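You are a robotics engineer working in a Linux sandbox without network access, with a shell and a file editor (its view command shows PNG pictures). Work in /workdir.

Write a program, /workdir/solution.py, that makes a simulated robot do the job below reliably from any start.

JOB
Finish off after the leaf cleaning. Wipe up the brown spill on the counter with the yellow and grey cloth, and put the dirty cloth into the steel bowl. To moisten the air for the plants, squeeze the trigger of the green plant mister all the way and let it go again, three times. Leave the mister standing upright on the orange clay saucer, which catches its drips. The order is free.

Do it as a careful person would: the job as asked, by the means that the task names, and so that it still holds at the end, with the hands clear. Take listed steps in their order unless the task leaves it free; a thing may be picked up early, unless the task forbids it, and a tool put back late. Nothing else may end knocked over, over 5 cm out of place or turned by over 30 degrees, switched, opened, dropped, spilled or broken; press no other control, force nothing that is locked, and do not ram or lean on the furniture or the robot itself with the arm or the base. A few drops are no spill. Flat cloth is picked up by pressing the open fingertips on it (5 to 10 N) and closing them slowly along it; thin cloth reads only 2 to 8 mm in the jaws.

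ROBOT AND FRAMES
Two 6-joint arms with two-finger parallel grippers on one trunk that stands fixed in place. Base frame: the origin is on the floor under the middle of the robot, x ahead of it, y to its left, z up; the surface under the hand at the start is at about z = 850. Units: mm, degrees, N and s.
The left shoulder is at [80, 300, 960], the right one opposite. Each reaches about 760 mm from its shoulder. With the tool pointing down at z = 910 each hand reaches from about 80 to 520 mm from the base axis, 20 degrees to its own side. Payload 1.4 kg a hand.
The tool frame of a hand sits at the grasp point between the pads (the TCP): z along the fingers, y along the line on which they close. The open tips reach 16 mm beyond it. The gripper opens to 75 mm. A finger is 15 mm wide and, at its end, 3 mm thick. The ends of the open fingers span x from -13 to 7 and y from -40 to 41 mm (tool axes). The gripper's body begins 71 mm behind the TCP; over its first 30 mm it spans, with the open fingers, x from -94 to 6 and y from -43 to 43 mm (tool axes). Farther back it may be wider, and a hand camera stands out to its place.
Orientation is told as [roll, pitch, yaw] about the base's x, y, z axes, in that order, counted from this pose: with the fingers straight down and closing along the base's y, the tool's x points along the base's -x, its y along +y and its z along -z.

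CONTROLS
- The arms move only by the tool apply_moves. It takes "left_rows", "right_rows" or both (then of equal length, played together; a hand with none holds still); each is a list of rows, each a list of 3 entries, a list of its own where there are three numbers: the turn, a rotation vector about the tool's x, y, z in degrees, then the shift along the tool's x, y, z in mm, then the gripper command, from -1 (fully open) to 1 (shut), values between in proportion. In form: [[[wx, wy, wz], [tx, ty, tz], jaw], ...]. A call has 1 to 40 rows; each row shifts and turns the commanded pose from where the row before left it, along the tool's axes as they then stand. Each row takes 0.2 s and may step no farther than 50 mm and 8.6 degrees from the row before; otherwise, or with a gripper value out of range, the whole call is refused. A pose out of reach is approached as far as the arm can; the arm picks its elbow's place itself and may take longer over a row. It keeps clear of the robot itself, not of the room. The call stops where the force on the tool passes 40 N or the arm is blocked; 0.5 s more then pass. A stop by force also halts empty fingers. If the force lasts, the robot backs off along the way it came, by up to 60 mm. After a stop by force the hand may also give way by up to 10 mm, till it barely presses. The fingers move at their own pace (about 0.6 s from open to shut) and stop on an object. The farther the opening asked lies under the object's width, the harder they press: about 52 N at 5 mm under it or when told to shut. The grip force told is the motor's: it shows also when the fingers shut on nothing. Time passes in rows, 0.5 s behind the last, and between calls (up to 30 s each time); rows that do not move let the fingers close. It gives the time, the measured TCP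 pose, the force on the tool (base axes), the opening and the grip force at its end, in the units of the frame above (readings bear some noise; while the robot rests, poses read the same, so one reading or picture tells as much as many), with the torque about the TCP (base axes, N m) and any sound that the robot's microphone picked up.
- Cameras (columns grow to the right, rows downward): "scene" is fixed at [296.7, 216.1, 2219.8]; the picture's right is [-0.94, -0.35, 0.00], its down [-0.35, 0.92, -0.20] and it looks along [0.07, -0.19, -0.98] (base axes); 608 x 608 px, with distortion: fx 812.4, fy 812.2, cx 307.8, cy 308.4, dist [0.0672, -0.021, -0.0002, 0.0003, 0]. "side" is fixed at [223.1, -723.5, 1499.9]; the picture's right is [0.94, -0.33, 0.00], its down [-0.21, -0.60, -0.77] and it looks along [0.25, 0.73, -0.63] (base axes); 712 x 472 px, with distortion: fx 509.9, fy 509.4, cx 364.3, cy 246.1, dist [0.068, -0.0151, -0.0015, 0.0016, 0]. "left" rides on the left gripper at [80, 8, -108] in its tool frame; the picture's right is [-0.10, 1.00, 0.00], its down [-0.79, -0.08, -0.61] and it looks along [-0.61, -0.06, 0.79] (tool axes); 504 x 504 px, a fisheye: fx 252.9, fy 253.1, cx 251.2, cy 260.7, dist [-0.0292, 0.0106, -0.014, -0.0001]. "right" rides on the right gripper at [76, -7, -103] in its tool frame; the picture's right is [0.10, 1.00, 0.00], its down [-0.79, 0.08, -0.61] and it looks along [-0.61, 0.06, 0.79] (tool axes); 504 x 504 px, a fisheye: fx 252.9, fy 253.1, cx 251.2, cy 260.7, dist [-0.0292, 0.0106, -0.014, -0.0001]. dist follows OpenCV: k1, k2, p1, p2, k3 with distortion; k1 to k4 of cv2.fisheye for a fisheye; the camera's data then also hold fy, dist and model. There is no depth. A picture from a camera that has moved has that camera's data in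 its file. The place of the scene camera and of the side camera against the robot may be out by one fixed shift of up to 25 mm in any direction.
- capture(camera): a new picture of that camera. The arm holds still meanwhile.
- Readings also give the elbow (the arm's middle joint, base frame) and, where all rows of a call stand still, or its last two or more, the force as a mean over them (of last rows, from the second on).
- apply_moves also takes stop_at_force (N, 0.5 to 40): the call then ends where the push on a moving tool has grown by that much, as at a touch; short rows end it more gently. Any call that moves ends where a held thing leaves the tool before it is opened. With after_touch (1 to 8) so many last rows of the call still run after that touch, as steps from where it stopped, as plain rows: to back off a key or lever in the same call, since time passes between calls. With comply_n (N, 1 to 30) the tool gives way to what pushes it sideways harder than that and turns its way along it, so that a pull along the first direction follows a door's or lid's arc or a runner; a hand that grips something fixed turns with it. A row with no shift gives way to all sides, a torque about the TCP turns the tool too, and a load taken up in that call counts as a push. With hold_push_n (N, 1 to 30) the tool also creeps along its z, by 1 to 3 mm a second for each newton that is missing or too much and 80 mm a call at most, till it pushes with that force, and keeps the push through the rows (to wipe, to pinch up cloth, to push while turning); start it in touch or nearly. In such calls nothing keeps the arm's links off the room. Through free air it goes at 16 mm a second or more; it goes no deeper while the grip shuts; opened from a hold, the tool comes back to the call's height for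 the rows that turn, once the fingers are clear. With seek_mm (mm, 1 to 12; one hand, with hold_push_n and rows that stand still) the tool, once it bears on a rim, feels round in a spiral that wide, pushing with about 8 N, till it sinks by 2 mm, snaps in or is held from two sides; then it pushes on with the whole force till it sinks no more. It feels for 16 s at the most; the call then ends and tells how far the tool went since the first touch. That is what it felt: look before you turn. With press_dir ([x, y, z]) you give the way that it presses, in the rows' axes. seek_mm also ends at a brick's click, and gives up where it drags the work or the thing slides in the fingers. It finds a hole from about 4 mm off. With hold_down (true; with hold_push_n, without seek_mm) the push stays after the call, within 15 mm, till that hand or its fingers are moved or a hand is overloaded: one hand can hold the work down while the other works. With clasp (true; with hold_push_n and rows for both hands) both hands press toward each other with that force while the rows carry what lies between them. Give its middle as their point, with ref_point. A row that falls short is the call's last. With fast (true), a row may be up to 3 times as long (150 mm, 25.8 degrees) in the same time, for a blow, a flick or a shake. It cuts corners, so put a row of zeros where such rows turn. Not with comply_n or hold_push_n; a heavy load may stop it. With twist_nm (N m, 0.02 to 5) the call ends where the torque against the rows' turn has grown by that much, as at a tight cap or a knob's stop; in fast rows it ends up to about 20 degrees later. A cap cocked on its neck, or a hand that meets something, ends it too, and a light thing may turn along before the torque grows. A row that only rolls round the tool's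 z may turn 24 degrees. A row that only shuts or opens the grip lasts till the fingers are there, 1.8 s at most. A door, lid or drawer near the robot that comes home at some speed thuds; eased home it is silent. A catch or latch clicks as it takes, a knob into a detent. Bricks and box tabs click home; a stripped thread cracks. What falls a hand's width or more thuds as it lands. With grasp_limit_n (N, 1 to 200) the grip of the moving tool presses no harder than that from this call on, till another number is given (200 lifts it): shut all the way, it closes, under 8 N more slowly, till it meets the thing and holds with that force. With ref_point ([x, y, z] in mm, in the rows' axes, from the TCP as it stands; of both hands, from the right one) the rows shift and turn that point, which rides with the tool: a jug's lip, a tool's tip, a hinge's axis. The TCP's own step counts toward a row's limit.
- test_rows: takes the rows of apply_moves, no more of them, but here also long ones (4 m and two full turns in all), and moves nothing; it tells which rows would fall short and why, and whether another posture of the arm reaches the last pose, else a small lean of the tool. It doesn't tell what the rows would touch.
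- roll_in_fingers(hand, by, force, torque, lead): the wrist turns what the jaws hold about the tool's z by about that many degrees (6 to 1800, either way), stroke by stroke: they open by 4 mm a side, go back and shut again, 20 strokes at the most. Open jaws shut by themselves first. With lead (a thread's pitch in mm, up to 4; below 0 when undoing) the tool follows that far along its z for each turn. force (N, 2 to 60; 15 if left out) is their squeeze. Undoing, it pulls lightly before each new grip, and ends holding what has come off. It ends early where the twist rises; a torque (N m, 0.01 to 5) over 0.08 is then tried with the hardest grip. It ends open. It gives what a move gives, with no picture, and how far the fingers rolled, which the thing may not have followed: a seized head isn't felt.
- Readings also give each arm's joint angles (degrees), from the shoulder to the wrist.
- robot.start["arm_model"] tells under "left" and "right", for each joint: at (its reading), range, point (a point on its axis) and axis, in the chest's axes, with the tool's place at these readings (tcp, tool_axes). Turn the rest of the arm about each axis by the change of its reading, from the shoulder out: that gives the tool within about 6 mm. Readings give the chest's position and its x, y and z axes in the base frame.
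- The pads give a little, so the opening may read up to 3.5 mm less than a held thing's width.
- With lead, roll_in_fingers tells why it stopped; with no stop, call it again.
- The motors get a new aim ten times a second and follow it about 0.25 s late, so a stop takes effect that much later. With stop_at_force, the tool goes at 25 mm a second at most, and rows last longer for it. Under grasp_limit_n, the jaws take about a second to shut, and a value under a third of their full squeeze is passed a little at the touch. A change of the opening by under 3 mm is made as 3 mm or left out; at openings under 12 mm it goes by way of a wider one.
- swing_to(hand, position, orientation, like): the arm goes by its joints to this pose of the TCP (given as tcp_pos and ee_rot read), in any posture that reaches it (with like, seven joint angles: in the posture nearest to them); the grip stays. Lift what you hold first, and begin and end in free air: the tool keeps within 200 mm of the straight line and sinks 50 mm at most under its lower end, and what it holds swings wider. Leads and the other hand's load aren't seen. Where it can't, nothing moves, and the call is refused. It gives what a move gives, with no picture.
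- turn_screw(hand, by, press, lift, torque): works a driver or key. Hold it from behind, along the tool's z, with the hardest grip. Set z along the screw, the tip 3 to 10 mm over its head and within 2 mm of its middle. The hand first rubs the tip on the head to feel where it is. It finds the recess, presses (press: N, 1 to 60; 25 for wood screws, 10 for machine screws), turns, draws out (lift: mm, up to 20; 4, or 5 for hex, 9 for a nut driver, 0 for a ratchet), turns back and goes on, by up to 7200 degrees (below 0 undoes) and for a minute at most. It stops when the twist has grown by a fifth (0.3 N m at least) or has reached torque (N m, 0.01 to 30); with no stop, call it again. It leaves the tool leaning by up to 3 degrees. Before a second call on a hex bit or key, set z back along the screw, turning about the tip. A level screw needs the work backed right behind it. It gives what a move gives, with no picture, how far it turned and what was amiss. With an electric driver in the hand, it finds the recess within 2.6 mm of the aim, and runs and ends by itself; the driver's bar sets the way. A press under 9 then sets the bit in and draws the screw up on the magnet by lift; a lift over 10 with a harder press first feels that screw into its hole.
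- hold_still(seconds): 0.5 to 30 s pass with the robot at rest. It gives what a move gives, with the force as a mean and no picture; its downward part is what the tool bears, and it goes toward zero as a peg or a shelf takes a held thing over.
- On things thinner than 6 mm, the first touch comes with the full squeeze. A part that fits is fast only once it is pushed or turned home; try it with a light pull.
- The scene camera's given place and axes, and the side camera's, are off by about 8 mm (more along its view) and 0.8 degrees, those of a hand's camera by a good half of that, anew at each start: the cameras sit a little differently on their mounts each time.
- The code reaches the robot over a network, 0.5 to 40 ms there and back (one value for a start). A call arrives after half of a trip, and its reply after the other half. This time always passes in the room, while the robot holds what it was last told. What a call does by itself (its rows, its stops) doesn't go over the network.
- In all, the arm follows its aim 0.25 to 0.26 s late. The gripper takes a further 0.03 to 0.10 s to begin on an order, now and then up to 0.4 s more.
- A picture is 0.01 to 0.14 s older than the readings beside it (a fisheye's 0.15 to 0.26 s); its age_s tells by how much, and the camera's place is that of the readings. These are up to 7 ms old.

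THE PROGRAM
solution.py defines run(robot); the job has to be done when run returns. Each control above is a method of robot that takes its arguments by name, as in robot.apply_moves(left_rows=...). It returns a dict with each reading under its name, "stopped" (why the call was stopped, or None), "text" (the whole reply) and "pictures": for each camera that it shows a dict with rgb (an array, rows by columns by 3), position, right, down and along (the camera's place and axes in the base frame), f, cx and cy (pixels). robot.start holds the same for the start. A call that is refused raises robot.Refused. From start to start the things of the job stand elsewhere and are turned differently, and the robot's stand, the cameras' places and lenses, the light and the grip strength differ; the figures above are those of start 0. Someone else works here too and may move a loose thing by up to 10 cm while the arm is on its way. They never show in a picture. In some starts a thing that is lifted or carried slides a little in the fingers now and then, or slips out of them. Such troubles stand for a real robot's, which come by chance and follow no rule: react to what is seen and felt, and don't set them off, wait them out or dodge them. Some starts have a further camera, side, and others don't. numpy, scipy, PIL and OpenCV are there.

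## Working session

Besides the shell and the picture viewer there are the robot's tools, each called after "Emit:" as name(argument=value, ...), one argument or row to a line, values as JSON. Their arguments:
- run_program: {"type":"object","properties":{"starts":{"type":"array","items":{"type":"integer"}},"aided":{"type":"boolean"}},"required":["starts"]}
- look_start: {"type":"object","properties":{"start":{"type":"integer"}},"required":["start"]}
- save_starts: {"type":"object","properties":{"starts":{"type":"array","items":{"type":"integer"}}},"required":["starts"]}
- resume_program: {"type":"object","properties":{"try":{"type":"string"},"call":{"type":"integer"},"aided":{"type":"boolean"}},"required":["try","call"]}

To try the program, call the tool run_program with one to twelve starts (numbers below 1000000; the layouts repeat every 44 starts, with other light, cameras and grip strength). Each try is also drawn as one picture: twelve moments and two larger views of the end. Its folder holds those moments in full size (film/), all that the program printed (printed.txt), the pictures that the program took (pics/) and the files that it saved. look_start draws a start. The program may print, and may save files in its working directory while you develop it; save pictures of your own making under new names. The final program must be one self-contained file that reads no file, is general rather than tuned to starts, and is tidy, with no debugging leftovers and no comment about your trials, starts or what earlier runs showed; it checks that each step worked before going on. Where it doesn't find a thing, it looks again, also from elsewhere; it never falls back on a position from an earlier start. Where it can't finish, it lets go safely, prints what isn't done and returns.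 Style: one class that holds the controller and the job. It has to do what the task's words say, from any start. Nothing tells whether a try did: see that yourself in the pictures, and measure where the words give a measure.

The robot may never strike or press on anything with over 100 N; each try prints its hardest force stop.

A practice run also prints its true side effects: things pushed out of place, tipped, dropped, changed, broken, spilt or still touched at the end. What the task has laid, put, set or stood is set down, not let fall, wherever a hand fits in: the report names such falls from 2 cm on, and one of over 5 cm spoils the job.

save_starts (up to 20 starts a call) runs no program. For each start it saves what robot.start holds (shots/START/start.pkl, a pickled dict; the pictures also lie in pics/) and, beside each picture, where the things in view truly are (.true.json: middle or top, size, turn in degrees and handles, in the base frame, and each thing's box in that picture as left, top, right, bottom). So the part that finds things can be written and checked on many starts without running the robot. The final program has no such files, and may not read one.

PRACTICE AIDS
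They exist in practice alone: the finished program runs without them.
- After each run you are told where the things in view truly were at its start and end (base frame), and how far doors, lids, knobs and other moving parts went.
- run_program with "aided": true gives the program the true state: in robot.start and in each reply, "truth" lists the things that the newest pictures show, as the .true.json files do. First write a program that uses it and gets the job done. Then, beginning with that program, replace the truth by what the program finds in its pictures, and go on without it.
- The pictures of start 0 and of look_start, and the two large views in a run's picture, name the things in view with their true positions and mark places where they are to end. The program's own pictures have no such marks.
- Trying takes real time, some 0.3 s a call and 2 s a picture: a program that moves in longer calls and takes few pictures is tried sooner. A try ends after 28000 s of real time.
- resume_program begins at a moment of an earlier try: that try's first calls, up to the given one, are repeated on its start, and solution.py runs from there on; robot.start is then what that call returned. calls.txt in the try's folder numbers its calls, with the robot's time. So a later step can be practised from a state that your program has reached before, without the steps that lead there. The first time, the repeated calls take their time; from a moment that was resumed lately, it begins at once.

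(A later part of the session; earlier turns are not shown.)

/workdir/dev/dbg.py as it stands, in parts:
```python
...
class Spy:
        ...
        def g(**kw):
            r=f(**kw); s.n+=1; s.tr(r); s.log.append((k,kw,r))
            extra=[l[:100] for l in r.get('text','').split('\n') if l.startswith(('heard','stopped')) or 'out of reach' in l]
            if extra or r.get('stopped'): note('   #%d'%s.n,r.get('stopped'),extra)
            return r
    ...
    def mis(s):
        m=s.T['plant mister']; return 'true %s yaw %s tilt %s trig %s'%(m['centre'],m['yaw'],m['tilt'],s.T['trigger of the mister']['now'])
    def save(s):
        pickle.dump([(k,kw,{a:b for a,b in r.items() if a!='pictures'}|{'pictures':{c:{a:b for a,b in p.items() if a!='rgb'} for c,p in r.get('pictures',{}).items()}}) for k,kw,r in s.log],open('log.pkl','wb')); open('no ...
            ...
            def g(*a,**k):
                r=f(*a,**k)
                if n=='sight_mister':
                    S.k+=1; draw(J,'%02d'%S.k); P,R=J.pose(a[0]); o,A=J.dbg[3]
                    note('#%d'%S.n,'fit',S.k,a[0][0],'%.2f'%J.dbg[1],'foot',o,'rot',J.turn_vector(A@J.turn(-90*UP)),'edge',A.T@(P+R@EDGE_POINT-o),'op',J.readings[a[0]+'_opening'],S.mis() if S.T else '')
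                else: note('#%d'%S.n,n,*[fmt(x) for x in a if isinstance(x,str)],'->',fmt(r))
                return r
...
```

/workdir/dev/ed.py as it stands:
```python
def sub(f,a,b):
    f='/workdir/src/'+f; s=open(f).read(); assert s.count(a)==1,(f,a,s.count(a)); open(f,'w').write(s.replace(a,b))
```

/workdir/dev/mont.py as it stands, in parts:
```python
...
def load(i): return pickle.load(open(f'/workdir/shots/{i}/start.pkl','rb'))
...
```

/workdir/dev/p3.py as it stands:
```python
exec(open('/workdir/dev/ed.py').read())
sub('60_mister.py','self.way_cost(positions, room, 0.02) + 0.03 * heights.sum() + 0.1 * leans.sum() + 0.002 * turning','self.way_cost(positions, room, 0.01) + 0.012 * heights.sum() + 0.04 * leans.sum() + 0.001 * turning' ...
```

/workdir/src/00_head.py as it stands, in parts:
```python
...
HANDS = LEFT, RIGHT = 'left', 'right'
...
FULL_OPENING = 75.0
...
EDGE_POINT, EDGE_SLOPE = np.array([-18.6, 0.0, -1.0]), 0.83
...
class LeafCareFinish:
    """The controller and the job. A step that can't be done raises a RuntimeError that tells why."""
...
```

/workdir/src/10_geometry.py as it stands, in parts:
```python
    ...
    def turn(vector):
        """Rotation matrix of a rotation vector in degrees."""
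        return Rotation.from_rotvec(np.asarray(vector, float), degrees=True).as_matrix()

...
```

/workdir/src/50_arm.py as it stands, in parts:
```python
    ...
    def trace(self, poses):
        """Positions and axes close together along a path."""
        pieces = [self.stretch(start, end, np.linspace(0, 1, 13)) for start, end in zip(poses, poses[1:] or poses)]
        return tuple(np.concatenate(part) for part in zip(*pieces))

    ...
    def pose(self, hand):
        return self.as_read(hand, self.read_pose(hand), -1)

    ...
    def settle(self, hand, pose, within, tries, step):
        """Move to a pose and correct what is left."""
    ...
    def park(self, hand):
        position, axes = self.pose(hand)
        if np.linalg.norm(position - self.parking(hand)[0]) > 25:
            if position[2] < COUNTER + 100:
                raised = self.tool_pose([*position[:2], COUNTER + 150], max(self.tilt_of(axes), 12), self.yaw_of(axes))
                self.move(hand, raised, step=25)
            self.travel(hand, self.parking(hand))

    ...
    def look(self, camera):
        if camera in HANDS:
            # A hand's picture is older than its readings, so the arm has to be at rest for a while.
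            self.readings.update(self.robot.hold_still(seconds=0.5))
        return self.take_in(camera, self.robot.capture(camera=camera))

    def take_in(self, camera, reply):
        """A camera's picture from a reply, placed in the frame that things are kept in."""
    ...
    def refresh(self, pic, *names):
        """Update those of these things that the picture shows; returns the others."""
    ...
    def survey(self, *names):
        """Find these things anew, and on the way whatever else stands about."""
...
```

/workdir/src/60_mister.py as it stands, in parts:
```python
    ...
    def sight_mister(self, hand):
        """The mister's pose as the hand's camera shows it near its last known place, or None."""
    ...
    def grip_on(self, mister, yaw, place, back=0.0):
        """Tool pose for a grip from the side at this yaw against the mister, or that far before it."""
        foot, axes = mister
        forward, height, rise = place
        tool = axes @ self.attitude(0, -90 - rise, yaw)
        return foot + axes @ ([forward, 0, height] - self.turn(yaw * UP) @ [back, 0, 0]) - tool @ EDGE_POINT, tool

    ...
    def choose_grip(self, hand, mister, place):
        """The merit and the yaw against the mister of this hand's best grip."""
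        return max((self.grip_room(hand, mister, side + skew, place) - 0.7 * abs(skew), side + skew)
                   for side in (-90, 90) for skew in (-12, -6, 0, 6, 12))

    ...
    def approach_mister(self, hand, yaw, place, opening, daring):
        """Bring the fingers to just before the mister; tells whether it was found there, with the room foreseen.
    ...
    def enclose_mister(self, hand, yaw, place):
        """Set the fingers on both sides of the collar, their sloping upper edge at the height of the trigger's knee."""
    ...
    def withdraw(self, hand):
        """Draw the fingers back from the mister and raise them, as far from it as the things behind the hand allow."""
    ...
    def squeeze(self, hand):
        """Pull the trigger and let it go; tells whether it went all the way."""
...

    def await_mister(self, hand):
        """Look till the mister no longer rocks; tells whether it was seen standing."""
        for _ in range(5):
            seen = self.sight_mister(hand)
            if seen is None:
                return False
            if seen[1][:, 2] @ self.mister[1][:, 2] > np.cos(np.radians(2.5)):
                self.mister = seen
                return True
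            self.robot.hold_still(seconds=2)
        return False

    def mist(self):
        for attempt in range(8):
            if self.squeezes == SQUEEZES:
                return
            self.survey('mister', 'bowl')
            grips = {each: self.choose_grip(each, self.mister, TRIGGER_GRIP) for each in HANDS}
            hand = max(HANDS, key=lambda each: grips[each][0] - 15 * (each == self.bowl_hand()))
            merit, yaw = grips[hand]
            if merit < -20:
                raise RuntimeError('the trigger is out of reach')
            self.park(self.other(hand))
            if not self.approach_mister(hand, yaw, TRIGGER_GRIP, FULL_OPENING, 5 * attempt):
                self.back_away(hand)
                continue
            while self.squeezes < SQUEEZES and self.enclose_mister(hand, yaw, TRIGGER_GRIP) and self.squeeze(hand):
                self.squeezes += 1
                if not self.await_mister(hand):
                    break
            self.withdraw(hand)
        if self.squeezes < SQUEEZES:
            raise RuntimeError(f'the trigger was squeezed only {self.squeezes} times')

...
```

View /workdir/dev/m.png

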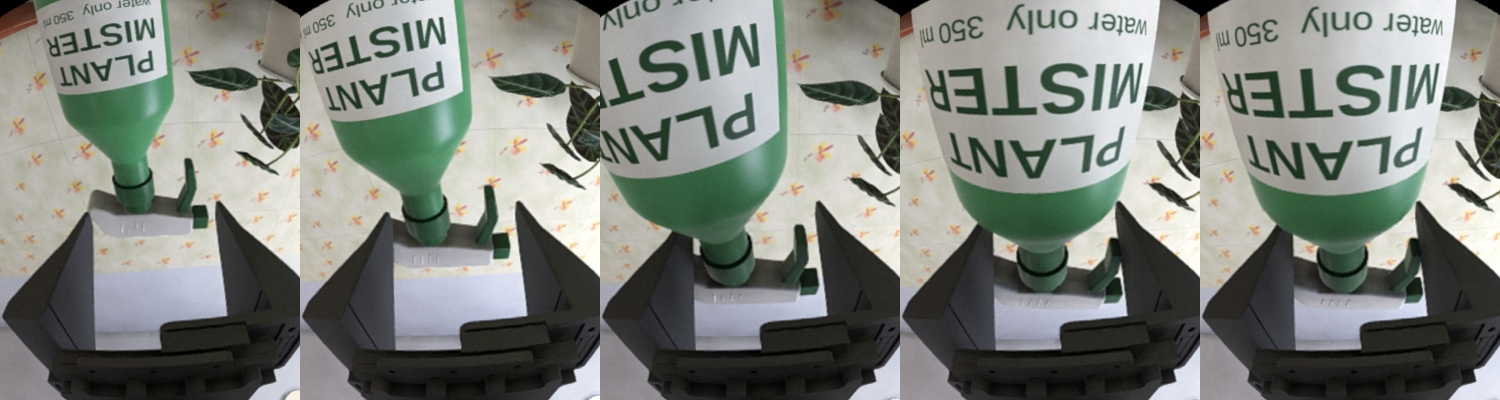

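Emit:
run_program(
  starts=[1014],
  aided=true,
)

```text
start 1014: the program ran to its end; ended at 202 s after 159 calls; force stops 0; side effects: none; picture: runs/043_start1014/film.png
truly, at the start (base frame, mm): microfibre cloth middle [457.0, 140.0, 856.0], its own corners [[582.0, 62.0, 853.0], [598.0, 129.0, 858.0], [346.0, 79.0, 859.0], [323.0, 67.0, 854.0]], 57% lying open; steel mixing bowl middle [431.0, -269.0, 912.0], turned 7.0 degrees; trigger of the mister middle [660.0, 29.0, 1030.0], turned to -0.0 degrees (shut 0.0, open 20.0); plant mister middle [660.0, -10.0, 931.0], turned -90.0 degrees; plant saucer middle [810.0, -165.0, 864.0], turned 155.0 degrees; mid-height leaf at the front of the middle plant middle [543.0, 401.0, 1011.0], turned to 0.0 degrees (shut 0.0, open 55.0); low leaf at the front right of the left plant middle [380.0, 559.0, 952.0], turned to 0.5 degrees (shut 0.0, open 55.0); dark leaf of the left plant middle [501.0, 513.0, 1040.0], turned to 0.8 degrees (shut 0.0, open 55.0); largest low leaf at the front of the middle plant middle [560.0, 436.0, 988.0], turned to 0.0 degrees (shut 0.0, open 55.0); wilted leaf middle [608.0, 370.0, 975.0], turned -90.0 degrees; mid-height leaf at the front right of the left pla middle [439.0, 581.0, 1027.0], turned to 0.0 degrees (shut 0.0, open 55.0); high leaf at the front of the middle plant middle [569.0, 471.0, 1029.0], turned to 0.1 degrees (shut 0.0, open 55.0); stalk of the mid-height leaf at the front of the m middle [595.0, 429.0, 1003.0], turned to 0.1 degrees (shut 0.0, open -45.0); second largest low leaf at the front of the middle middle [578.0, 463.0, 982.0], turned to -0.0 degrees (shut 0.0, open 55.0); mid-height leaf at the front right of the middle p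 middle [624.0, 360.0, 1004.0], turned to 0.3 degrees (shut 0.0, open 55.0); stalk of the largest low leaf at the front of the  middle [602.0, 438.0, 979.0], turned to 0.0 degrees (shut 0.0, open -45.0)
truly, at the end (base frame, mm): microfibre cloth middle [413.0, -266.0, 883.0], its own corners [[396.0, -274.0, 857.0], [386.0, -282.0, 862.0], [380.0, -202.0, 889.0], [382.0, -237.0, 860.0]], 17% lying open; steel mixing bowl middle [431.0, -269.0, 912.0], turned 7.0 degrees; trigger of the mister middle [796.0, -132.0, 1038.0], turned to -0.0 degrees (shut 0.0, open 20.0); plant mister middle [797.0, -172.0, 939.0], turned -89.0 degrees; plant saucer middle [810.0, -165.0, 864.0], turned 155.0 degrees; low leaf at the front right of the left plant middle [380.0, 559.0, 952.0], turned to 0.5 degrees (shut 0.0, open 55.0); dark leaf of the left plant middle [501.0, 513.0, 1040.0], turned to 0.8 degrees (shut 0.0, open 55.0); mid-height leaf at the front of the middle plant middle [543.0, 401.0, 1011.0], turned to 0.0 degrees (shut 0.0, open 55.0); smaller high leaf at the front of the left plant middle [386.0, 633.0, 1077.0], turned to 0.1 degrees (shut 0.0, open 55.0); high leaf at the front of the middle plant middle [569.0, 471.0, 1029.0], turned to 0.1 degrees (shut 0.0, open 55.0); wilted leaf middle [608.0, 370.0, 975.0], turned -90.0 degrees; stalk of the mid-height leaf at the front of the m middle [595.0, 429.0, 1003.0], turned to 0.1 degrees (shut 0.0, open -45.0); stalk of the high leaf at the front of the middle  middle [609.0, 454.0, 1004.0], turned to 0.0 degrees (shut 0.0, open -45.0); mid-height leaf at the front right of the middle p middle [624.0, 360.0, 1004.0], turned to 0.3 degrees (shut 0.0, open 55.0); smallest low leaf at the front of the middle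 plant middle [621.0, 420.0, 984.0], turned to 0.0 degrees (shut 0.0, open 55.0); high leaf at the front left of the middle plant middle [622.0, 460.0, 1027.0], turned to 0.0 degrees (shut 0.0, open 55.0)
truly, parts that move: trigger of the mister turns from 0 (shut) to 20 (open) degrees: -0 at the start, -0 to 20 on the way, -0 at the end; mid-height leaf at the front of the middle plant turns from 0 (shut) to 55 (open) degrees: 0 at the start, 0 to 0 on the way, 0 at the end; low leaf at the front right of the left plant turns from 0 (shut) to 55 (open) degrees: 0.5 at the start, 0.5 to 0.5 on the way, 0.5 at the end; dark leaf of the left plant turns from 0 (shut) to 55 (open) degrees: 0.8 at the start, 0.8 to 0.8 on the way, 0.8 at the end; largest low leaf at the front of the middle plant turns from 0 (shut) to 55 (open) degrees: 0 at the start, 0 to 0 on the way, 0 at the end; mid-height leaf at the front right of the left pla turns from 0 (shut) to 55 (open) degrees: 0 at the start, 0 to 0 on the way, 0 at the end; high leaf at the front of the middle plant turns from 0 (shut) to 55 (open) degrees: 0.1 at the start, 0.1 to 0.1 on the way, 0.1 at the end; stalk of the mid-height leaf at the front of the m turns from 0 (shut) to -45 (open) degrees: 0.1 at the start, 0.1 to 0.1 on the way, 0.1 at the end
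calls 159 t 201.5 cpu 18 clicks 3 stops [] reach [] heard []
```

```bash
cd /workdir && cat > solution.py <<'EOF'
import numpy as np
def run(robot):
    def show(tag):
        r=robot.hold_still(seconds=0.5)
        c=robot.capture(camera='left'); s=robot.capture(camera='side')
        T={t['name']:t for x in (c,s) for t in x.get('truth',[])}
        m=T.get('plant mister',{}); g=T.get('trigger of the mister',{})
        print(tag,r['left_tcp_pos'],r['left_ee_rot'],r['left_opening'],r['left_wrist_force'],{k:m.get(k) for k in('centre','yaw','tilt')},g.get('centre'),g.get('now'))
    show('now')
EOF
grep -n "fit\|squeez\|enclose" runs/043_start1014/notes.txt | head -20 | cut -c1-230; cat runs/042_start1014/pics/025_left.json | head -c 900
```

```text
4:#11 fit 1 l 0.96 foot [665.8  -8.4 844.1] rot [1.5 0.2 0. ] edge [  0.4 123.2 181.3] op 74.9 true [660.0, -10.0, 931.0] yaw -90.0 tilt 0 trig -0.0
6:#14 fit 2 l 0.95 foot [661.2 -30.7 850.9] rot [-0.1  0.1 -0.9] edge [ 13.1  65.  171.6] op 74.9 true [660.0, -10.0, 931.0] yaw -90.0 tilt 0 trig -0.0
8:#17 fit 3 l 1.00 foot [660.3 -33.9 850.5] rot [-0.1 -0.2 -0.7] edge [ 17.4  32.2 172.9] op 74.9 true [660.0, -10.0, 931.0] yaw -90.0 tilt 0 trig -0.0
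12:#23 fit 4 l 0.98 foot [658.7 -34.2 851.3] rot [-0.2  0.3 -1.2] edge [ 15.4  -0.2 171. ] op 74.9 true [660.0, -10.0, 931.0] yaw -90.0 tilt 0 trig -0.0
13:#23 enclose_mister left -> True
15:   squeezed 50.8 53.8
16:#25 squeeze left -> True
17:#27 fit 5 l 0.98 foot [659.4 -30.5 850.4] rot [-0.2  0.2 -1. ] edge [ 11.3  -0.9 169.4] op 74.9 true [660.0, -7.0, 931.0] yaw -90.0 tilt 0 trig -0.0
18:#31 fit 6 l 0.98 foot [658.4 -31.5 850.6] rot [-0.2  0.3 -1. ] edge [ 16.6  -0.8 170.1] op 74.9 true [660.0, -7.0, 931.0] yaw -90.0 tilt 0 trig -0.0
19:#31 enclose_mister left -> True
21:   squeezed 50.8 52.3
22:#33 squeeze left -> True
23:#35 fit 7 l 0.94 foot [658.4 -27.3 850.6] rot [-0.2 -0.2  2.2] edge [ 13.6  -5.2 173. ] op 74.9 true [658.0, -4.0, 931.0] yaw -83.0 tilt 0 trig -0.0
24:#39 fit 8 l 0.96 foot [657.7 -30.6 850.1] rot [-0.2 -0.5  4. ] edge [ 19.6  -2.6 174.5] op 74.9 true [658.0, -5.0, 931.0] yaw -83.0 tilt 0 trig -0.0
25:#43 fit 9 l 1.00 foot [657.6 -27.3 850.2] rot [-0.1  0.2  5.9] edge [ 15.9  -0.3 174.5] op 74.9 true [658.0, -5.0, 931.0] yaw -82.0 tilt 0 trig -0.0
26:#47 fit 10 l 1.00 foot [657.9 -25.  850.9] rot [0.  0.2 6.5] edge [ 15.3   0.2 172.6] op 74.9 true [658.0, -5.0, 931.0] yaw -82.0 tilt 0 trig -0.0
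27:#47 enclose_mister left -> True
29:   squeezed 50.8 54.3
30:#49 squeeze left -> True
31:#51 fit 11 l 0.96 foot [657.9 -19.1 851.2] rot [ 0.2 -0.4  6.5] edge [  8.7  -1.6 168.2] op 74.9 true [657.0, 2.0, 931.0] yaw -82.0 tilt 0 trig -0.0
{"position": [589.9, 15.8, 894.5], "right": [-0.0203, 0.9937, 0.1109], "down": [-0.797, -0.0832, 0.5982], "along": [0.6036, -0.0763, 0.7936], "f": 252.9, "cx": 251.2, "cy": 260.7, "fy": 253.1, "dist": [-0.0292, 0.0106, -0.014, -0.0001], "model": "fisheye", "age_s": 0.208}
```

Emit:
resume_program(
  try="042_start1014",
  call=39,
  aided=true,
)

```text
start 1014: the program ran to its end; ended at 41 s after 3 calls; force stops 0; side effects: mister trigger was pressed out of turn; mister trigger is still touched; picture: runs/044_start1014/film.png
truly, at the start (base frame, mm): microfibre cloth middle [457.0, 140.0, 856.0], its own corners [[582.0, 62.0, 853.0], [598.0, 129.0, 858.0], [346.0, 79.0, 859.0], [323.0, 67.0, 854.0]], 57% lying open; steel mixing bowl middle [431.0, -269.0, 912.0], turned 7.0 degrees; trigger of the mister middle [660.0, 29.0, 1030.0], turned to -0.0 degrees (shut 0.0, open 20.0); plant mister middle [660.0, -10.0, 931.0], turned -90.0 degrees; plant saucer middle [810.0, -165.0, 864.0], turned 155.0 degrees; mid-height leaf at the front of the middle plant middle [543.0, 401.0, 1011.0], turned to 0.0 degrees (shut 0.0, open 55.0); low leaf at the front right of the left plant middle [380.0, 559.0, 952.0], turned to 0.5 degrees (shut 0.0, open 55.0); dark leaf of the left plant middle [501.0, 513.0, 1040.0], turned to 0.8 degrees (shut 0.0, open 55.0); largest low leaf at the front of the middle plant middle [560.0, 436.0, 988.0], turned to 0.0 degrees (shut 0.0, open 55.0); wilted leaf middle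 [608.0, 370.0, 975.0], turned -90.0 degrees; mid-height leaf at the front right of the left pla middle [439.0, 581.0, 1027.0], turned to 0.0 degrees (shut 0.0, open 55.0); high leaf at the front of the middle plant middle [569.0, 471.0, 1029.0], turned to 0.1 degrees (shut 0.0, open 55.0); stalk of the mid-height leaf at the front of the m middle [595.0, 429.0, 1003.0], turned to 0.1 degrees (shut 0.0, open -45.0); second largest low leaf at the front of the middle middle [578.0, 463.0, 982.0], turned to -0.0 degrees (shut 0.0, open 55.0); mid-height leaf at the front right of the middle p middle [624.0, 360.0, 1004.0], turned to 0.3 degrees (shut 0.0, open 55.0); stalk of the largest low leaf at the front of the  middle [602.0, 438.0, 979.0], turned to 0.0 degrees (shut 0.0, open -45.0)
truly, at the end (base frame, mm): microfibre cloth middle [457.0, 140.0, 856.0], its own corners [[582.0, 62.0, 853.0], [598.0, 129.0, 858.0], [346.0, 79.0, 859.0], [323.0, 67.0, 854.0]], 57% lying open; steel mixing bowl middle [431.0, -269.0, 912.0], turned 7.0 degrees; trigger of the mister middle [662.0, 38.0, 1036.0], turned to -0.0 degrees (shut 0.0, open 20.0); plant mister middle [662.0, 8.0, 933.0], turned -89.0 degrees; plant saucer middle [810.0, -165.0, 864.0], turned 155.0 degrees; spray head of the mister middle [662.0, 14.0, 969.0], turned -89.0 degrees; low leaf at the front right of the back plant middle [720.0, 158.0, 923.0], turned to 0.0 degrees (shut 0.0, open 55.0); mid-height leaf at the front right of the back pla middle [762.0, 171.0, 1027.0], turned to 0.1 degrees (shut 0.0, open 55.0); stalk of the low leaf at the front right of the ba middle [758.0, 180.0, 977.0], turned to -0.0 degrees (shut 0.0, open -45.0); larger mid-height leaf at the right of the back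 pl middle [856.0, 114.0, 1005.0], turned to 0.5 degrees (shut 0.0, open 55.0); smaller high leaf at the right of the back plant middle [800.0, 153.0, 1112.0], turned to 0.1 degrees (shut 0.0, open 55.0); larger high leaf at the right of the back plant middle [826.0, 155.0, 1074.0], turned to 0.0 degrees (shut 0.0, open 55.0); stalk of the mid-height leaf at the front right of middle [786.0, 206.0, 1002.0], turned to 0.0 degrees (shut 0.0, open -45.0); long leaf of the back plant middle [630.0, 230.0, 1054.0], turned to 0.4 degrees (shut 0.0, open 55.0); stalk of the long leaf of the back plant middle [722.0, 237.0, 1033.0], turned to 0.1 degrees (shut 0.0, open -45.0); stalk of the smaller high leaf at the right of the middle [806.0, 207.0, 1052.0], turned to 0.3 degrees (shut 0.0, open 45.0)
truly, parts that move: trigger of the mister turns from 0 (shut) to 20 (open) degrees: -0 at the start, -0 to 20 on the way, -0 at the end; mid-height leaf at the front of the middle plant turns from 0 (shut) to 55 (open) degrees: 0 at the start, 0 to 0 on the way, 0 at the end; low leaf at the front right of the left plant turns from 0 (shut) to 55 (open) degrees: 0.5 at the start, 0.5 to 0.5 on the way, 0.5 at the end; dark leaf of the left plant turns from 0 (shut) to 55 (open) degrees: 0.8 at the start, 0.8 to 0.8 on the way, 0.8 at the end; largest low leaf at the front of the middle plant turns from 0 (shut) to 55 (open) degrees: 0 at the start, 0 to 0 on the way, 0 at the end; mid-height leaf at the front right of the left pla turns from 0 (shut) to 55 (open) degrees: 0 at the start, 0 to 0 on the way, 0 at the end; high leaf at the front of the middle plant turns from 0 (shut) to 55 (open) degrees: 0.1 at the start, 0.1 to 0.1 on the way, 0.1 at the end; stalk of the mid-height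 leaf at the front of the m turns from 0 (shut) to -45 (open) degrees: 0.1 at the start, 0.1 to 0.1 on the way, 0.1 at the end
now [675.3, 6.1, 996.3] [175.5, -75.3, -175.8] 74.9 [1.8, -1.7, -0.7] {'centre': [662.0, 8.0, 933.0], 'yaw': -89.0, 'tilt': 5} [662.0, 38.0, 1036.0] -0.0
```

```bash
cd /workdir && cat > solution.py <<'EOF'
import numpy as np
def run(robot):
    def show(tag):
        r=robot.hold_still(seconds=0.5)
        c=robot.capture(camera='left'); s=robot.capture(camera='side')
        T={t['name']:t for x in (c,s) for t in x.get('truth',[])}
        m=T.get('plant mister',{}); g=T.get('trigger of the mister',{})
        print(tag,r['left_tcp_pos'],r['left_ee_rot'],r['left_opening'],r['left_wrist_force'],{k:m.get(k) for k in('centre','yaw','tilt')},g.get('centre'),g.get('now'))
    print(robot.start['text'][:700])
    show('now')
EOF
python - <<'EOF'
import pickle,numpy as np
np.set_printoptions(precision=1,suppress=True,linewidth=200)
L=pickle.load(open('/workdir/runs/043_start1014/log.pkl','rb'))
for i,(k,kw,r) in enumerate(L[18:51],19):
    if k=='capture':
        T={t['name']:t for t in r.get('truth',[])}; m=T.get('plant mister')
        if m: print(i,'   ',m['centre'],m['yaw'],m['tilt'])
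    elif k=='apply_moves': print(i,len(kw['left_rows']),r['left_tcp_pos'],r['left_ee_rot'],r['left_opening'],r['left_wrist_force'])
EOF
```

```text
19 2 [660.9, 6.5, 1001.2] [175.2, -75.0, -175.6] 74.9 [-7.3, 4.4, 2.5]
20 2 [673.3, 5.9, 1002.3] [175.2, -74.9, -175.5] 74.9 [-9.0, 6.0, 2.8]
21 1 [673.4, 4.9, 1000.3] [175.0, -75.2, -175.5] 74.9 [-1.0, 0.4, 1.2]
23     [660.0, -10.0, 931.0] -90.0 0
24 8 [672.6, 0.8, 999.9] [176.7, -75.3, -177.8] 50.8 [-5.1, 4.2, 1.8]
25 7 [674.0, 4.1, 999.1] [175.6, -75.3, -176.5] 74.9 [1.8, -0.3, 0.7]
27     [660.0, -7.0, 931.0] -90.0 0
28 2 [673.2, 8.3, 992.2] [174.7, -76.0, -175.9] 74.9 [0.9, 0.7, 0.4]
29 2 [673.0, 8.6, 998.7] [174.4, -75.6, -175.4] 74.9 [4.1, -3.2, -4.3]
31     [660.0, -7.0, 931.0] -90.0 0
32 8 [673.8, 5.1, 1000.3] [173.9, -76.2, -174.5] 50.8 [-4.7, 3.4, -0.1]
33 7 [674.7, 9.2, 1003.0] [174.9, -75.5, -175.2] 74.9 [3.0, -3.0, -1.5]
35     [658.0, -4.0, 931.0] -83.0 0
36 2 [670.0, 12.1, 1004.0] [175.5, -75.1, -173.0] 74.9 [0.3, 0.8, 0.7]
37 1 [669.7, 11.8, 1004.4] [176.9, -74.9, -174.5] 74.9 [5.5, -2.2, 0.1]
39     [658.0, -5.0, 931.0] -83.0 0
40 1 [667.2, 9.3, 1004.5] [177.9, -74.3, -173.6] 74.9 [-5.7, 5.2, -0.9]
41 1 [668.0, 7.8, 1004.2] [177.0, -74.3, -172.9] 74.9 [-5.6, 4.3, -1.2]
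43     [658.0, -5.0, 931.0] -82.0 0
44 1 [666.8, 7.3, 1003.0] [176.4, -74.9, -170.4] 74.9 [-4.1, 4.9, 1.4]
45 1 [667.5, 8.7, 1003.1] [176.4, -75.0, -170.4] 74.9 [2.6, -1.6, -0.3]
47     [658.0, -5.0, 931.0] -82.0 0
48 8 [669.0, 5.0, 1001.8] [174.4, -75.7, -168.2] 50.8 [-6.3, 3.7, 1.0]
49 7 [669.1, 9.8, 998.5] [174.0, -75.9, -167.4] 74.9 [2.8, -3.6, -1.0]
51     [657.0, 2.0, 931.0] -82.0 0
```

Emit:
resume_program(
  try="042_start1014",
  call=24,
  aided=true,
)

```text
start 1014: the program ran to its end; ended at 23 s after 3 calls; force stops 0; side effects: mister trigger was pressed out of turn; mister/cap is still touched; mister trigger is still touched; picture: runs/045_start1014/film.png
truly, at the start (base frame, mm): microfibre cloth middle [457.0, 140.0, 856.0], its own corners [[582.0, 62.0, 853.0], [598.0, 129.0, 858.0], [346.0, 79.0, 859.0], [323.0, 67.0, 854.0]], 57% lying open; steel mixing bowl middle [431.0, -269.0, 912.0], turned 7.0 degrees; trigger of the mister middle [660.0, 29.0, 1030.0], turned to -0.0 degrees (shut 0.0, open 20.0); plant mister middle [660.0, -10.0, 931.0], turned -90.0 degrees; plant saucer middle [810.0, -165.0, 864.0], turned 155.0 degrees; mid-height leaf at the front of the middle plant middle [543.0, 401.0, 1011.0], turned to 0.0 degrees (shut 0.0, open 55.0); low leaf at the front right of the left plant middle [380.0, 559.0, 952.0], turned to 0.5 degrees (shut 0.0, open 55.0); dark leaf of the left plant middle [501.0, 513.0, 1040.0], turned to 0.8 degrees (shut 0.0, open 55.0); largest low leaf at the front of the middle plant middle [560.0, 436.0, 988.0], turned to 0.0 degrees (shut 0.0, open 55.0); wilted leaf middle [608.0, 370.0, 975.0], turned -90.0 degrees; mid-height leaf at the front right of the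 left pla middle [439.0, 581.0, 1027.0], turned to 0.0 degrees (shut 0.0, open 55.0); high leaf at the front of the middle plant middle [569.0, 471.0, 1029.0], turned to 0.1 degrees (shut 0.0, open 55.0); stalk of the mid-height leaf at the front of the m middle [595.0, 429.0, 1003.0], turned to 0.1 degrees (shut 0.0, open -45.0); second largest low leaf at the front of the middle middle [578.0, 463.0, 982.0], turned to -0.0 degrees (shut 0.0, open 55.0); mid-height leaf at the front right of the middle p middle [624.0, 360.0, 1004.0], turned to 0.3 degrees (shut 0.0, open 55.0); stalk of the largest low leaf at the front of the  middle [602.0, 438.0, 979.0], turned to 0.0 degrees (shut 0.0, open -45.0)
truly, at the end (base frame, mm): microfibre cloth middle [457.0, 140.0, 856.0], its own corners [[582.0, 62.0, 853.0], [598.0, 129.0, 858.0], [346.0, 79.0, 859.0], [323.0, 67.0, 854.0]], 57% lying open; steel mixing bowl middle [431.0, -269.0, 912.0], turned 7.0 degrees; trigger of the mister middle [660.0, 21.0, 1038.0], turned to 20.0 degrees (shut 0.0, open 20.0); plant mister middle [660.0, 7.0, 935.0], turned -88.0 degrees; plant saucer middle [810.0, -165.0, 864.0], turned 155.0 degrees; spray head of the mister middle [660.0, 10.0, 971.0], turned -88.0 degrees; low leaf at the front right of the back plant middle [720.0, 158.0, 923.0], turned to 0.0 degrees (shut 0.0, open 55.0); mid-height leaf at the front right of the back pla middle [762.0, 171.0, 1027.0], turned to 0.1 degrees (shut 0.0, open 55.0); stalk of the low leaf at the front right of the ba middle [758.0, 180.0, 977.0], turned to -0.0 degrees (shut 0.0, open -45.0); larger mid-height leaf at the right of the back pl middle [856.0, 114.0, 1005.0], turned to 0.5 degrees (shut 0.0, open 55.0); smaller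 high leaf at the right of the back plant middle [800.0, 153.0, 1112.0], turned to 0.1 degrees (shut 0.0, open 55.0); larger high leaf at the right of the back plant middle [826.0, 155.0, 1074.0], turned to 0.0 degrees (shut 0.0, open 55.0); stalk of the mid-height leaf at the front right of middle [786.0, 206.0, 1002.0], turned to 0.0 degrees (shut 0.0, open -45.0); long leaf of the back plant middle [630.0, 230.0, 1054.0], turned to 0.4 degrees (shut 0.0, open 55.0); stalk of the long leaf of the back plant middle [722.0, 237.0, 1033.0], turned to 0.1 degrees (shut 0.0, open -45.0); stalk of the smaller high leaf at the right of the middle [806.0, 207.0, 1052.0], turned to 0.3 degrees (shut 0.0, open 45.0)
truly, parts that move: trigger of the mister turns from 0 (shut) to 20 (open) degrees: -0 at the start, -0 to 20 on the way, 20 at the end; mid-height leaf at the front of the middle plant turns from 0 (shut) to 55 (open) degrees: 0 at the start, 0 to 0 on the way, 0 at the end; low leaf at the front right of the left plant turns from 0 (shut) to 55 (open) degrees: 0.5 at the start, 0.5 to 0.5 on the way, 0.5 at the end; dark leaf of the left plant turns from 0 (shut) to 55 (open) degrees: 0.8 at the start, 0.8 to 0.8 on the way, 0.8 at the end; largest low leaf at the front of the middle plant turns from 0 (shut) to 55 (open) degrees: 0 at the start, 0 to 0 on the way, 0 at the end; mid-height leaf at the front right of the left pla turns from 0 (shut) to 55 (open) degrees: 0 at the start, 0 to 0 on the way, 0 at the end; high leaf at the front of the middle plant turns from 0 (shut) to 55 (open) degrees: 0.1 at the start, 0.1 to 0.1 on the way, 0.1 at the end; stalk of the mid-height leaf at the front of the m turns from 0 (shut) to -45 (open) degrees: 0.1 at the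 start, 0.1 to 0.1 on the way, 0.1 at the end
time_s: 22.1
left_tcp_pos: [673.9, -0.4, 997.9]
left_ee_rot: [175.7, -75.3, -176.9]
left_wrist_force: [-4.9, 2.6, 1.3]
left_mean force: [-4.91, 2.93, 1.19]
left_moment: [-0.08, 0.05, -0.01]
left_opening: 47.2
left_gripper_force: 53.8
left_joint angles: [34.0, 57.6, 0.0, 75.8, -60.7, 121.5, -10.3]
left_elbow: [262.2, 163.9, 1100.9]
right_tcp_pos: [258.9, -466.0, 1080.2]
right_ee_rot: [-0.1, -49.7, -39.6]
right_wrist_force: [0.5, -1.5, 1.9]
right_mean force: [-0.02, -1.27, 1.8]
right_moment: [0.05, 0.04, 0.04]
right_opening: 74.9
right_gripper_force: 0.2
right_joint angles: [-39.9, -34.8, 0.0, 117.0, 48.0, 89.9, -0.2]
right_elbow: [-40.0, -216.0, 1177.0]
left joints allow a turn about the tool
now [673.9, -0.4, 997.9] [175.7, -75.3, -176.9] 47.2 [-4.3, 2.3, 0.4] {'centre': [660.0, 7.0, 935.0], 'yaw': -88.0, 'tilt': 10} [660.0, 21.0, 1038.0] 20.0
```

```bash
cd /workdir && cat > dev/sq.py <<'EOF'
import glob,re,numpy as np
np.set_printoptions(precision=1,suppress=True,linewidth=200)
rows=[]
def vec(l,k): return np.array([float(x) for x in re.search(k+r' \[([^\]]*)\]',l).group(1).replace(',',' ').split()])
for f in sorted(glob.glob('/workdir/runs/0[2-9]*/notes.txt')):
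    N=open(f).read().split('\n')
    if int(f.split('/')[-2][:3])<22: continue
    for i,l in enumerate(N):
        if l.startswith('   squeezed'):
            try:
                b=[x for x in N[:i] if ' fit ' in x][-1]; A=[x for x in N[i:] if ' fit ' in x]; a=A[0]
                rows.append((f.split('/')[-2],float(l.split()[1]),*vec(b,'edge'),*vec(b,'rot'),*(vec(a,'true')-vec(b,'true'))[:2],float(a.split('yaw ')[1].split()[0])-float(b.split('yaw ')[1].split()[0]),float(a.split('tilt ')[1].split()[0])))
            except Exception as e: pass
names=[r[0] for r in rows]; R=np.array([r[1:] for r in rows]); print(len(R))
print('open ex ey ez rx ry rz dx dy dyaw tilt')
eff=R[:,3]+0.83*0  # raw
for lo in np.arange(168,177):
    m=(eff>=lo)&(eff<lo+1)
    if m.any(): print(lo,m.sum(),'open',np.percentile(R[m,0],[0,10,50,90,100]),'dy',np.percentile(R[m,8],[0,10,50,90,100]),'dyaw',np.percentile(abs(R[m,9]),[50,90,100]),'tilt',R[m,10].max())
for n,r in zip(names,R):
    if r[0]<49.8 or r[0]>52 or r[10]>0 or np.hypot(r[7],r[8])>9: print(n,r)
np.save('/workdir/dev/sq.npy',R)
EOF
python dev/sq.py; grep -o '"position": [^]]*]' runs/042_start1014/pics/025_left.json runs/043_start1014/pics/025_left.json
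```

```text
228
open ex ey ez rx ry rz dx dy dyaw tilt
168 2 open [50.  50.1 50.3 50.5 50.6] dy [1.  1.5 3.5 5.5 6. ] dyaw [0. 0. 0.] tilt 0.0
169 10 open [46.8 47.2 50.5 50.8 50.9] dy [ 3.   3.9  5.5 17.5 22. ] dyaw [1.  1.1 2. ] tilt 7.0
170 34 open [49.9 50.2 50.7 51.  51.3] dy [-2.   1.   4.5  7.  11. ] dyaw [0.  1.7 7. ] tilt 2.0
171 64 open [50.2 50.7 51.  51.3 51.7] dy [-3.  0.  3.  6.  8.] dyaw [1. 3. 9.] tilt 2.0
172 63 open [50.3 50.8 51.2 51.4 51.7] dy [-7.  -0.8  2.   6.   8. ] dyaw [1.  3.6 6. ] tilt 3.0
173 40 open [51.  51.3 51.5 51.7 52. ] dy [-4.  -2.   1.5  4.   7. ] dyaw [1. 4. 6.] tilt 2.0
174 15 open [51.3 51.4 51.7 51.7 51.8] dy [-7.  -1.2  2.   3.6  6. ] dyaw [1.  3.6 7. ] tilt 1.0
022_start46 [ 47.3  15.4   1.1 169.8   1.2   0.5  -1.6   1.   17.    1.    4. ]
022_start48 [ 46.8  16.    0.6 169.   -3.3  -4.8   0.   -1.   22.    1.    7. ]
022_start52 [ 50.5  16.4  -0.3 169.6   2.   -4.8   0.4  -1.    7.    2.    1. ]
023_start58 [ 50.3  13.4  -1.5 170.5  -4.5  -5.6  -1.4   0.    7.    0.    1. ]
024_start166 [ 51.8  17.9   1.2 174.1   3.7  -4.3   5.   -1.   -7.    7.    1. ]
024_start173 [ 51.6  15.4  -0.2 173.2   0.6   0.2  -0.5   0.   -1.    0.    2. ]
025_start256 [ 49.9  16.4  -0.8 170.    2.1  -4.6  -1.2   0.   11.    0.    2. ]
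025_start66 [ 50.7  17.6  -0.5 170.9  -4.3  -1.3  -0.6   0.    1.    1.    2. ]
025_start66 [ 51.6  19.2  -1.4 172.3  -2.1  -0.9   0.5   0.   -1.    0.    3. ]
025_start69 [ 51.4  13.2  -1.9 172.8  -1.6  -2.2  -1.4  -1.    1.    0.    1. ]
026_start217 [ 50.2  15.2   0.2 171.6  -0.1  -0.3   4.6  -1.    7.    1.    1. ]
027_start74 [ 51.   14.1  -1.1 171.6  -0.1  -0.1  -0.4   0.    0.    0.    2. ]
027_start76 [ 51.6  15.5  -0.3 173.6  -0.1  -0.3   1.5   0.   -2.    2.    1. ]
028_start77 [ 51.4  14.   -2.5 172.3  -0.2  -0.2   0.4  -1.    2.    0.    1. ]
runs/042_start1014/pics/025_left.json:"position": [589.9, 15.8, 894.5]
runs/043_start1014/pics/025_left.json:"position": [589.7, 16.0, 894.1]
```

```bash
cd /workdir && cat > dev/sq2.py <<'EOF'
import glob,re,pickle,numpy as np
np.set_printoptions(precision=1,suppress=True,linewidth=200)
rows=[]
def vec(l,k): return np.array([float(x) for x in re.search(k+r' \[([^\]]*)\]',l).group(1).replace(',',' ').split()])
for f in sorted(glob.glob('/workdir/runs/0[2-9]*/notes.txt')):
    if int(f.split('/')[-2][:3])<22: continue
    N=open(f).read().split('\n'); L=pickle.load(open(f.replace('notes.txt','log.pkl'),'rb'))
    for i,l in enumerate(N):
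        if l.startswith('   squeezed'):
            try:
                b=[x for x in N[:i] if ' fit ' in x][-1]; a=[x for x in N[i:] if ' fit ' in x][0]
                n=int(N[i+1].split()[0][1:]); hand=N[i+1].split()[2]
                k=n-2; j=k-1
                while hand+'_tcp_pos' not in L[j][2]: j-=1
                d=np.array(L[k][2][hand+'_tcp_pos'])-L[j][2][hand+'_tcp_pos']
                e=vec(b,'edge'); eff=e[2]-0.83*0+0
                rows.append((f.split('/')[-2],float(l.split()[1]),*e,*d,*(vec(a,'true')-vec(b,'true'))[:2],float(a.split('tilt ')[1].split()[0])))
            except Exception as e: print(f,e)
names=[r[0] for r in rows]; R=np.array([r[1:] for r in rows]); print(len(R))
print('hand shift',np.percentile(R[:,4:7],[0,5,50,95,100],axis=0))
ok=R[:,0]>49
A=np.c_[np.ones(len(R)),R[:,1]-16,R[:,2],R[:,3]-172,R[:,4],R[:,6]]
c=np.linalg.lstsq(A[ok],R[ok,0],rcond=None)[0]; print('opening fit 1,ex,ey,ez,dx,dz',np.round(c,3).tolist(),'rms',np.std(A[ok]@c-R[ok,0]).round(2))
pred=A@c
for i in np.argsort(pred)[:14]: print(names[i],'%.2f'%pred[i],R[i])
print()
for i in np.argsort(pred)[-8:]: print(names[i],'%.2f'%pred[i],R[i])
EOF
python dev/sq2.py
```

```text
228
hand shift [[-2.2 -6.9 -2.6]
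 [-1.6 -5.4 -0.9]
 [-0.2 -3.9  0.2]
 [ 1.6 -2.2  1.5]
 [ 2.8 -1.6  3. ]]
opening fit 1,ex,ey,ez,dx,dz [50.994, 0.042, -0.066, 0.261, 0.001, 0.246] rms 0.17
022_start49 50.02 [ 50.   14.6   0.2 168.7   1.2  -4.6  -0.2   1.    6.    0. ]
022_start48 50.02 [ 46.8  16.    0.6 169.   -1.6  -5.5  -0.6  -1.   22.    7. ]
022_start47 50.14 [ 49.9  15.2   0.6 170.6  -1.1  -5.5  -1.7   0.    9.    0. ]
022_start46 50.20 [ 47.3  15.4   1.1 169.8   1.3  -6.9  -0.5   1.   17.    4. ]
022_start49 50.30 [ 50.4  16.1   0.4 169.8  -1.   -3.7  -0.4  -1.    6.    0. ]
025_start173 50.33 [ 50.2  14.6  -1.9 170.8  -1.6  -3.5  -1.7   0.    5.    0. ]
022_start46 50.35 [ 50.4  14.6   0.2 169.7   0.3  -2.7   0.1   0.    6.    0. ]
025_start253 50.38 [ 50.2  14.3   0.  170.2  -0.4  -3.9  -0.3  -1.    7.    0. ]
026_start253 50.44 [ 50.2  14.2   0.6 170.7  -0.2  -4.8  -0.4   0.    7.    0. ]
023_start61 50.46 [ 50.8  17.1  -0.2 169.9  -0.7  -3.1  -0.2   0.    4.    0. ]
022_start51 50.46 [ 50.5  16.   -0.  169.3  -0.6  -3.3   0.7  -1.    4.    0. ]
022_start54 50.48 [ 50.5  16.6   0.3 170.1  -0.2  -4.1  -0.1   0.    5.    0. ]
031_start261 50.50 [ 50.4  15.5   0.7 172.8  -0.1  -5.4  -2.6   0.    4.    0. ]
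022_start52 50.50 [ 50.8  12.9  -0.5 170.4  -1.3  -2.1   0.1  -1.    7.    0. ]

031_start261 51.69 [ 51.4  18.1  -0.5 174.2   0.4  -2.7   0.    1.    0.    0. ]
031_start125 51.69 [ 51.6  16.4  -0.3 171.7  -0.1  -2.9   3.    1.    2.    0. ]
035_start113 51.70 [ 51.7  17.5  -0.3 174.3  -0.4  -4.9   0.1   0.    0.    0. ]
026_start253 51.73 [ 51.7  18.3  -0.2 174.2  -0.5  -4.1   0.2  -1.    4.    0. ]
027_start72 51.76 [ 51.5  18.6  -0.8 173.5  -2.2  -3.    0.9  -1.    3.    0. ]
028_start79 51.93 [ 52.   16.8  -0.6 173.8  -1.6  -2.    1.6   0.   -1.    0. ]
036_start157 51.95 [ 51.7  17.4  -0.4 174.    1.1  -4.7   1.4   0.    0.    0. ]
024_start166 52.01 [ 51.8  17.9   1.2 174.1  -0.2  -2.3   1.9  -1.   -7.    1. ]
```

```bash
cd /workdir && cat > /tmp/ed3.py <<'EOF'
exec(open('/workdir/dev/ed.py').read())
sub('60_mister.py','''    def await_mister(self, hand):
        """Look till the mister no longer rocks; tells whether it was seen standing."""
        for _ in range(5):
            seen = self.sight_mister(hand)
            if seen is None:
                return False
            if seen[1][:, 2] @ self.mister[1][:, 2] > np.cos(np.radians(2.5)):
                self.mister = seen
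                return True
            self.robot.hold_still(seconds=2)
        return False
''','''    def await_mister(self, hand, yaw):
        """Keep the fingers round where the mister will stand till it neither rocks nor leans; tells if it stands."""
        for _ in range(6):
            seen = self.sight_mister(hand)
            if seen is None:
                return False
            foot, axes = self.mister
            righting = np.degrees(np.cross(seen[1][:, 2], axes[:, 2]))
            if np.linalg.norm(righting) < 2.5:
                self.mister = seen
                return True
            self.mister = np.r_[seen[0][:2], foot[2]], self.turn(righting) @ seen[1]
            self.settle(hand, self.grip_on(self.mister, yaw, TRIGGER_GRIP), within=2, tries=2, step=4)
            self.robot.hold_still(seconds=1.5)
        return False
''')
sub('60_mister.py',"if not self.await_mister(hand):","if not self.await_mister(hand, yaw):")
EOF
python /tmp/ed3.py && cat > dev/x_sq.py <<'EOF'

def run(robot):
    global TRIGGER_GRIP
    S=Spy(robot); J=LeafCareFinish(S)
    trace(J,S,'sight_mister approach_mister enclose_mister squeeze await_mister'.split())
    try:
        for hand in HANDS: J.take_in(hand, robot.start)
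        J.refresh(J.look('scene'), 'spill', 'cloth', 'mister', 'leaves'); J.survey('mister','bowl')
        hand=LEFT; yaw=J.choose_grip(hand,J.mister,TRIGGER_GRIP)[1]; J.park(RIGHT)
        assert J.approach_mister(hand,yaw,TRIGGER_GRIP,FULL_OPENING,0)
        for h in HEIGHTS:
            TRIGGER_GRIP=(16.0,h,15.0)
            J.settle(hand,J.grip_on(J.mister,yaw,TRIGGER_GRIP,12 if h==HEIGHTS[0] else 0),within=1.5,tries=2,step=8)
            if not J.enclose_mister(hand,yaw,TRIGGER_GRIP): print('not enclosed',h); J.mister=J.sight_mister(hand); continue
            P,R=J.pose(hand); e=J.mister[1].T@(P+R@EDGE_POINT-J.mister[0]); b=S.T['plant mister']; k=S.k
            J.squeeze(hand); r=S.log[-2][2]; z=r['left_tcp_pos'][2]+J.offset[hand][2]-P[2]; n=S.n
            ok=J.await_mister(hand,yaw); a=S.T['plant mister']
            print(h,'edge',e,'dz %.1f'%z,'open',r['left_opening'],'click' in r['text'],'moved',np.subtract(a['centre'],b['centre']),a['yaw']-b['yaw'],'tilt',a['tilt'],'looks',S.k-k,ok)
            if not ok: break
        J.withdraw(hand); J.look('scene'); print(S.mis())
    finally: S.save()
HEIGHTS=[175,177,179,181,183,168,167]
EOF
sh dev/b.sh dev/x_sq.py && echo ok
```

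```text
ok
```

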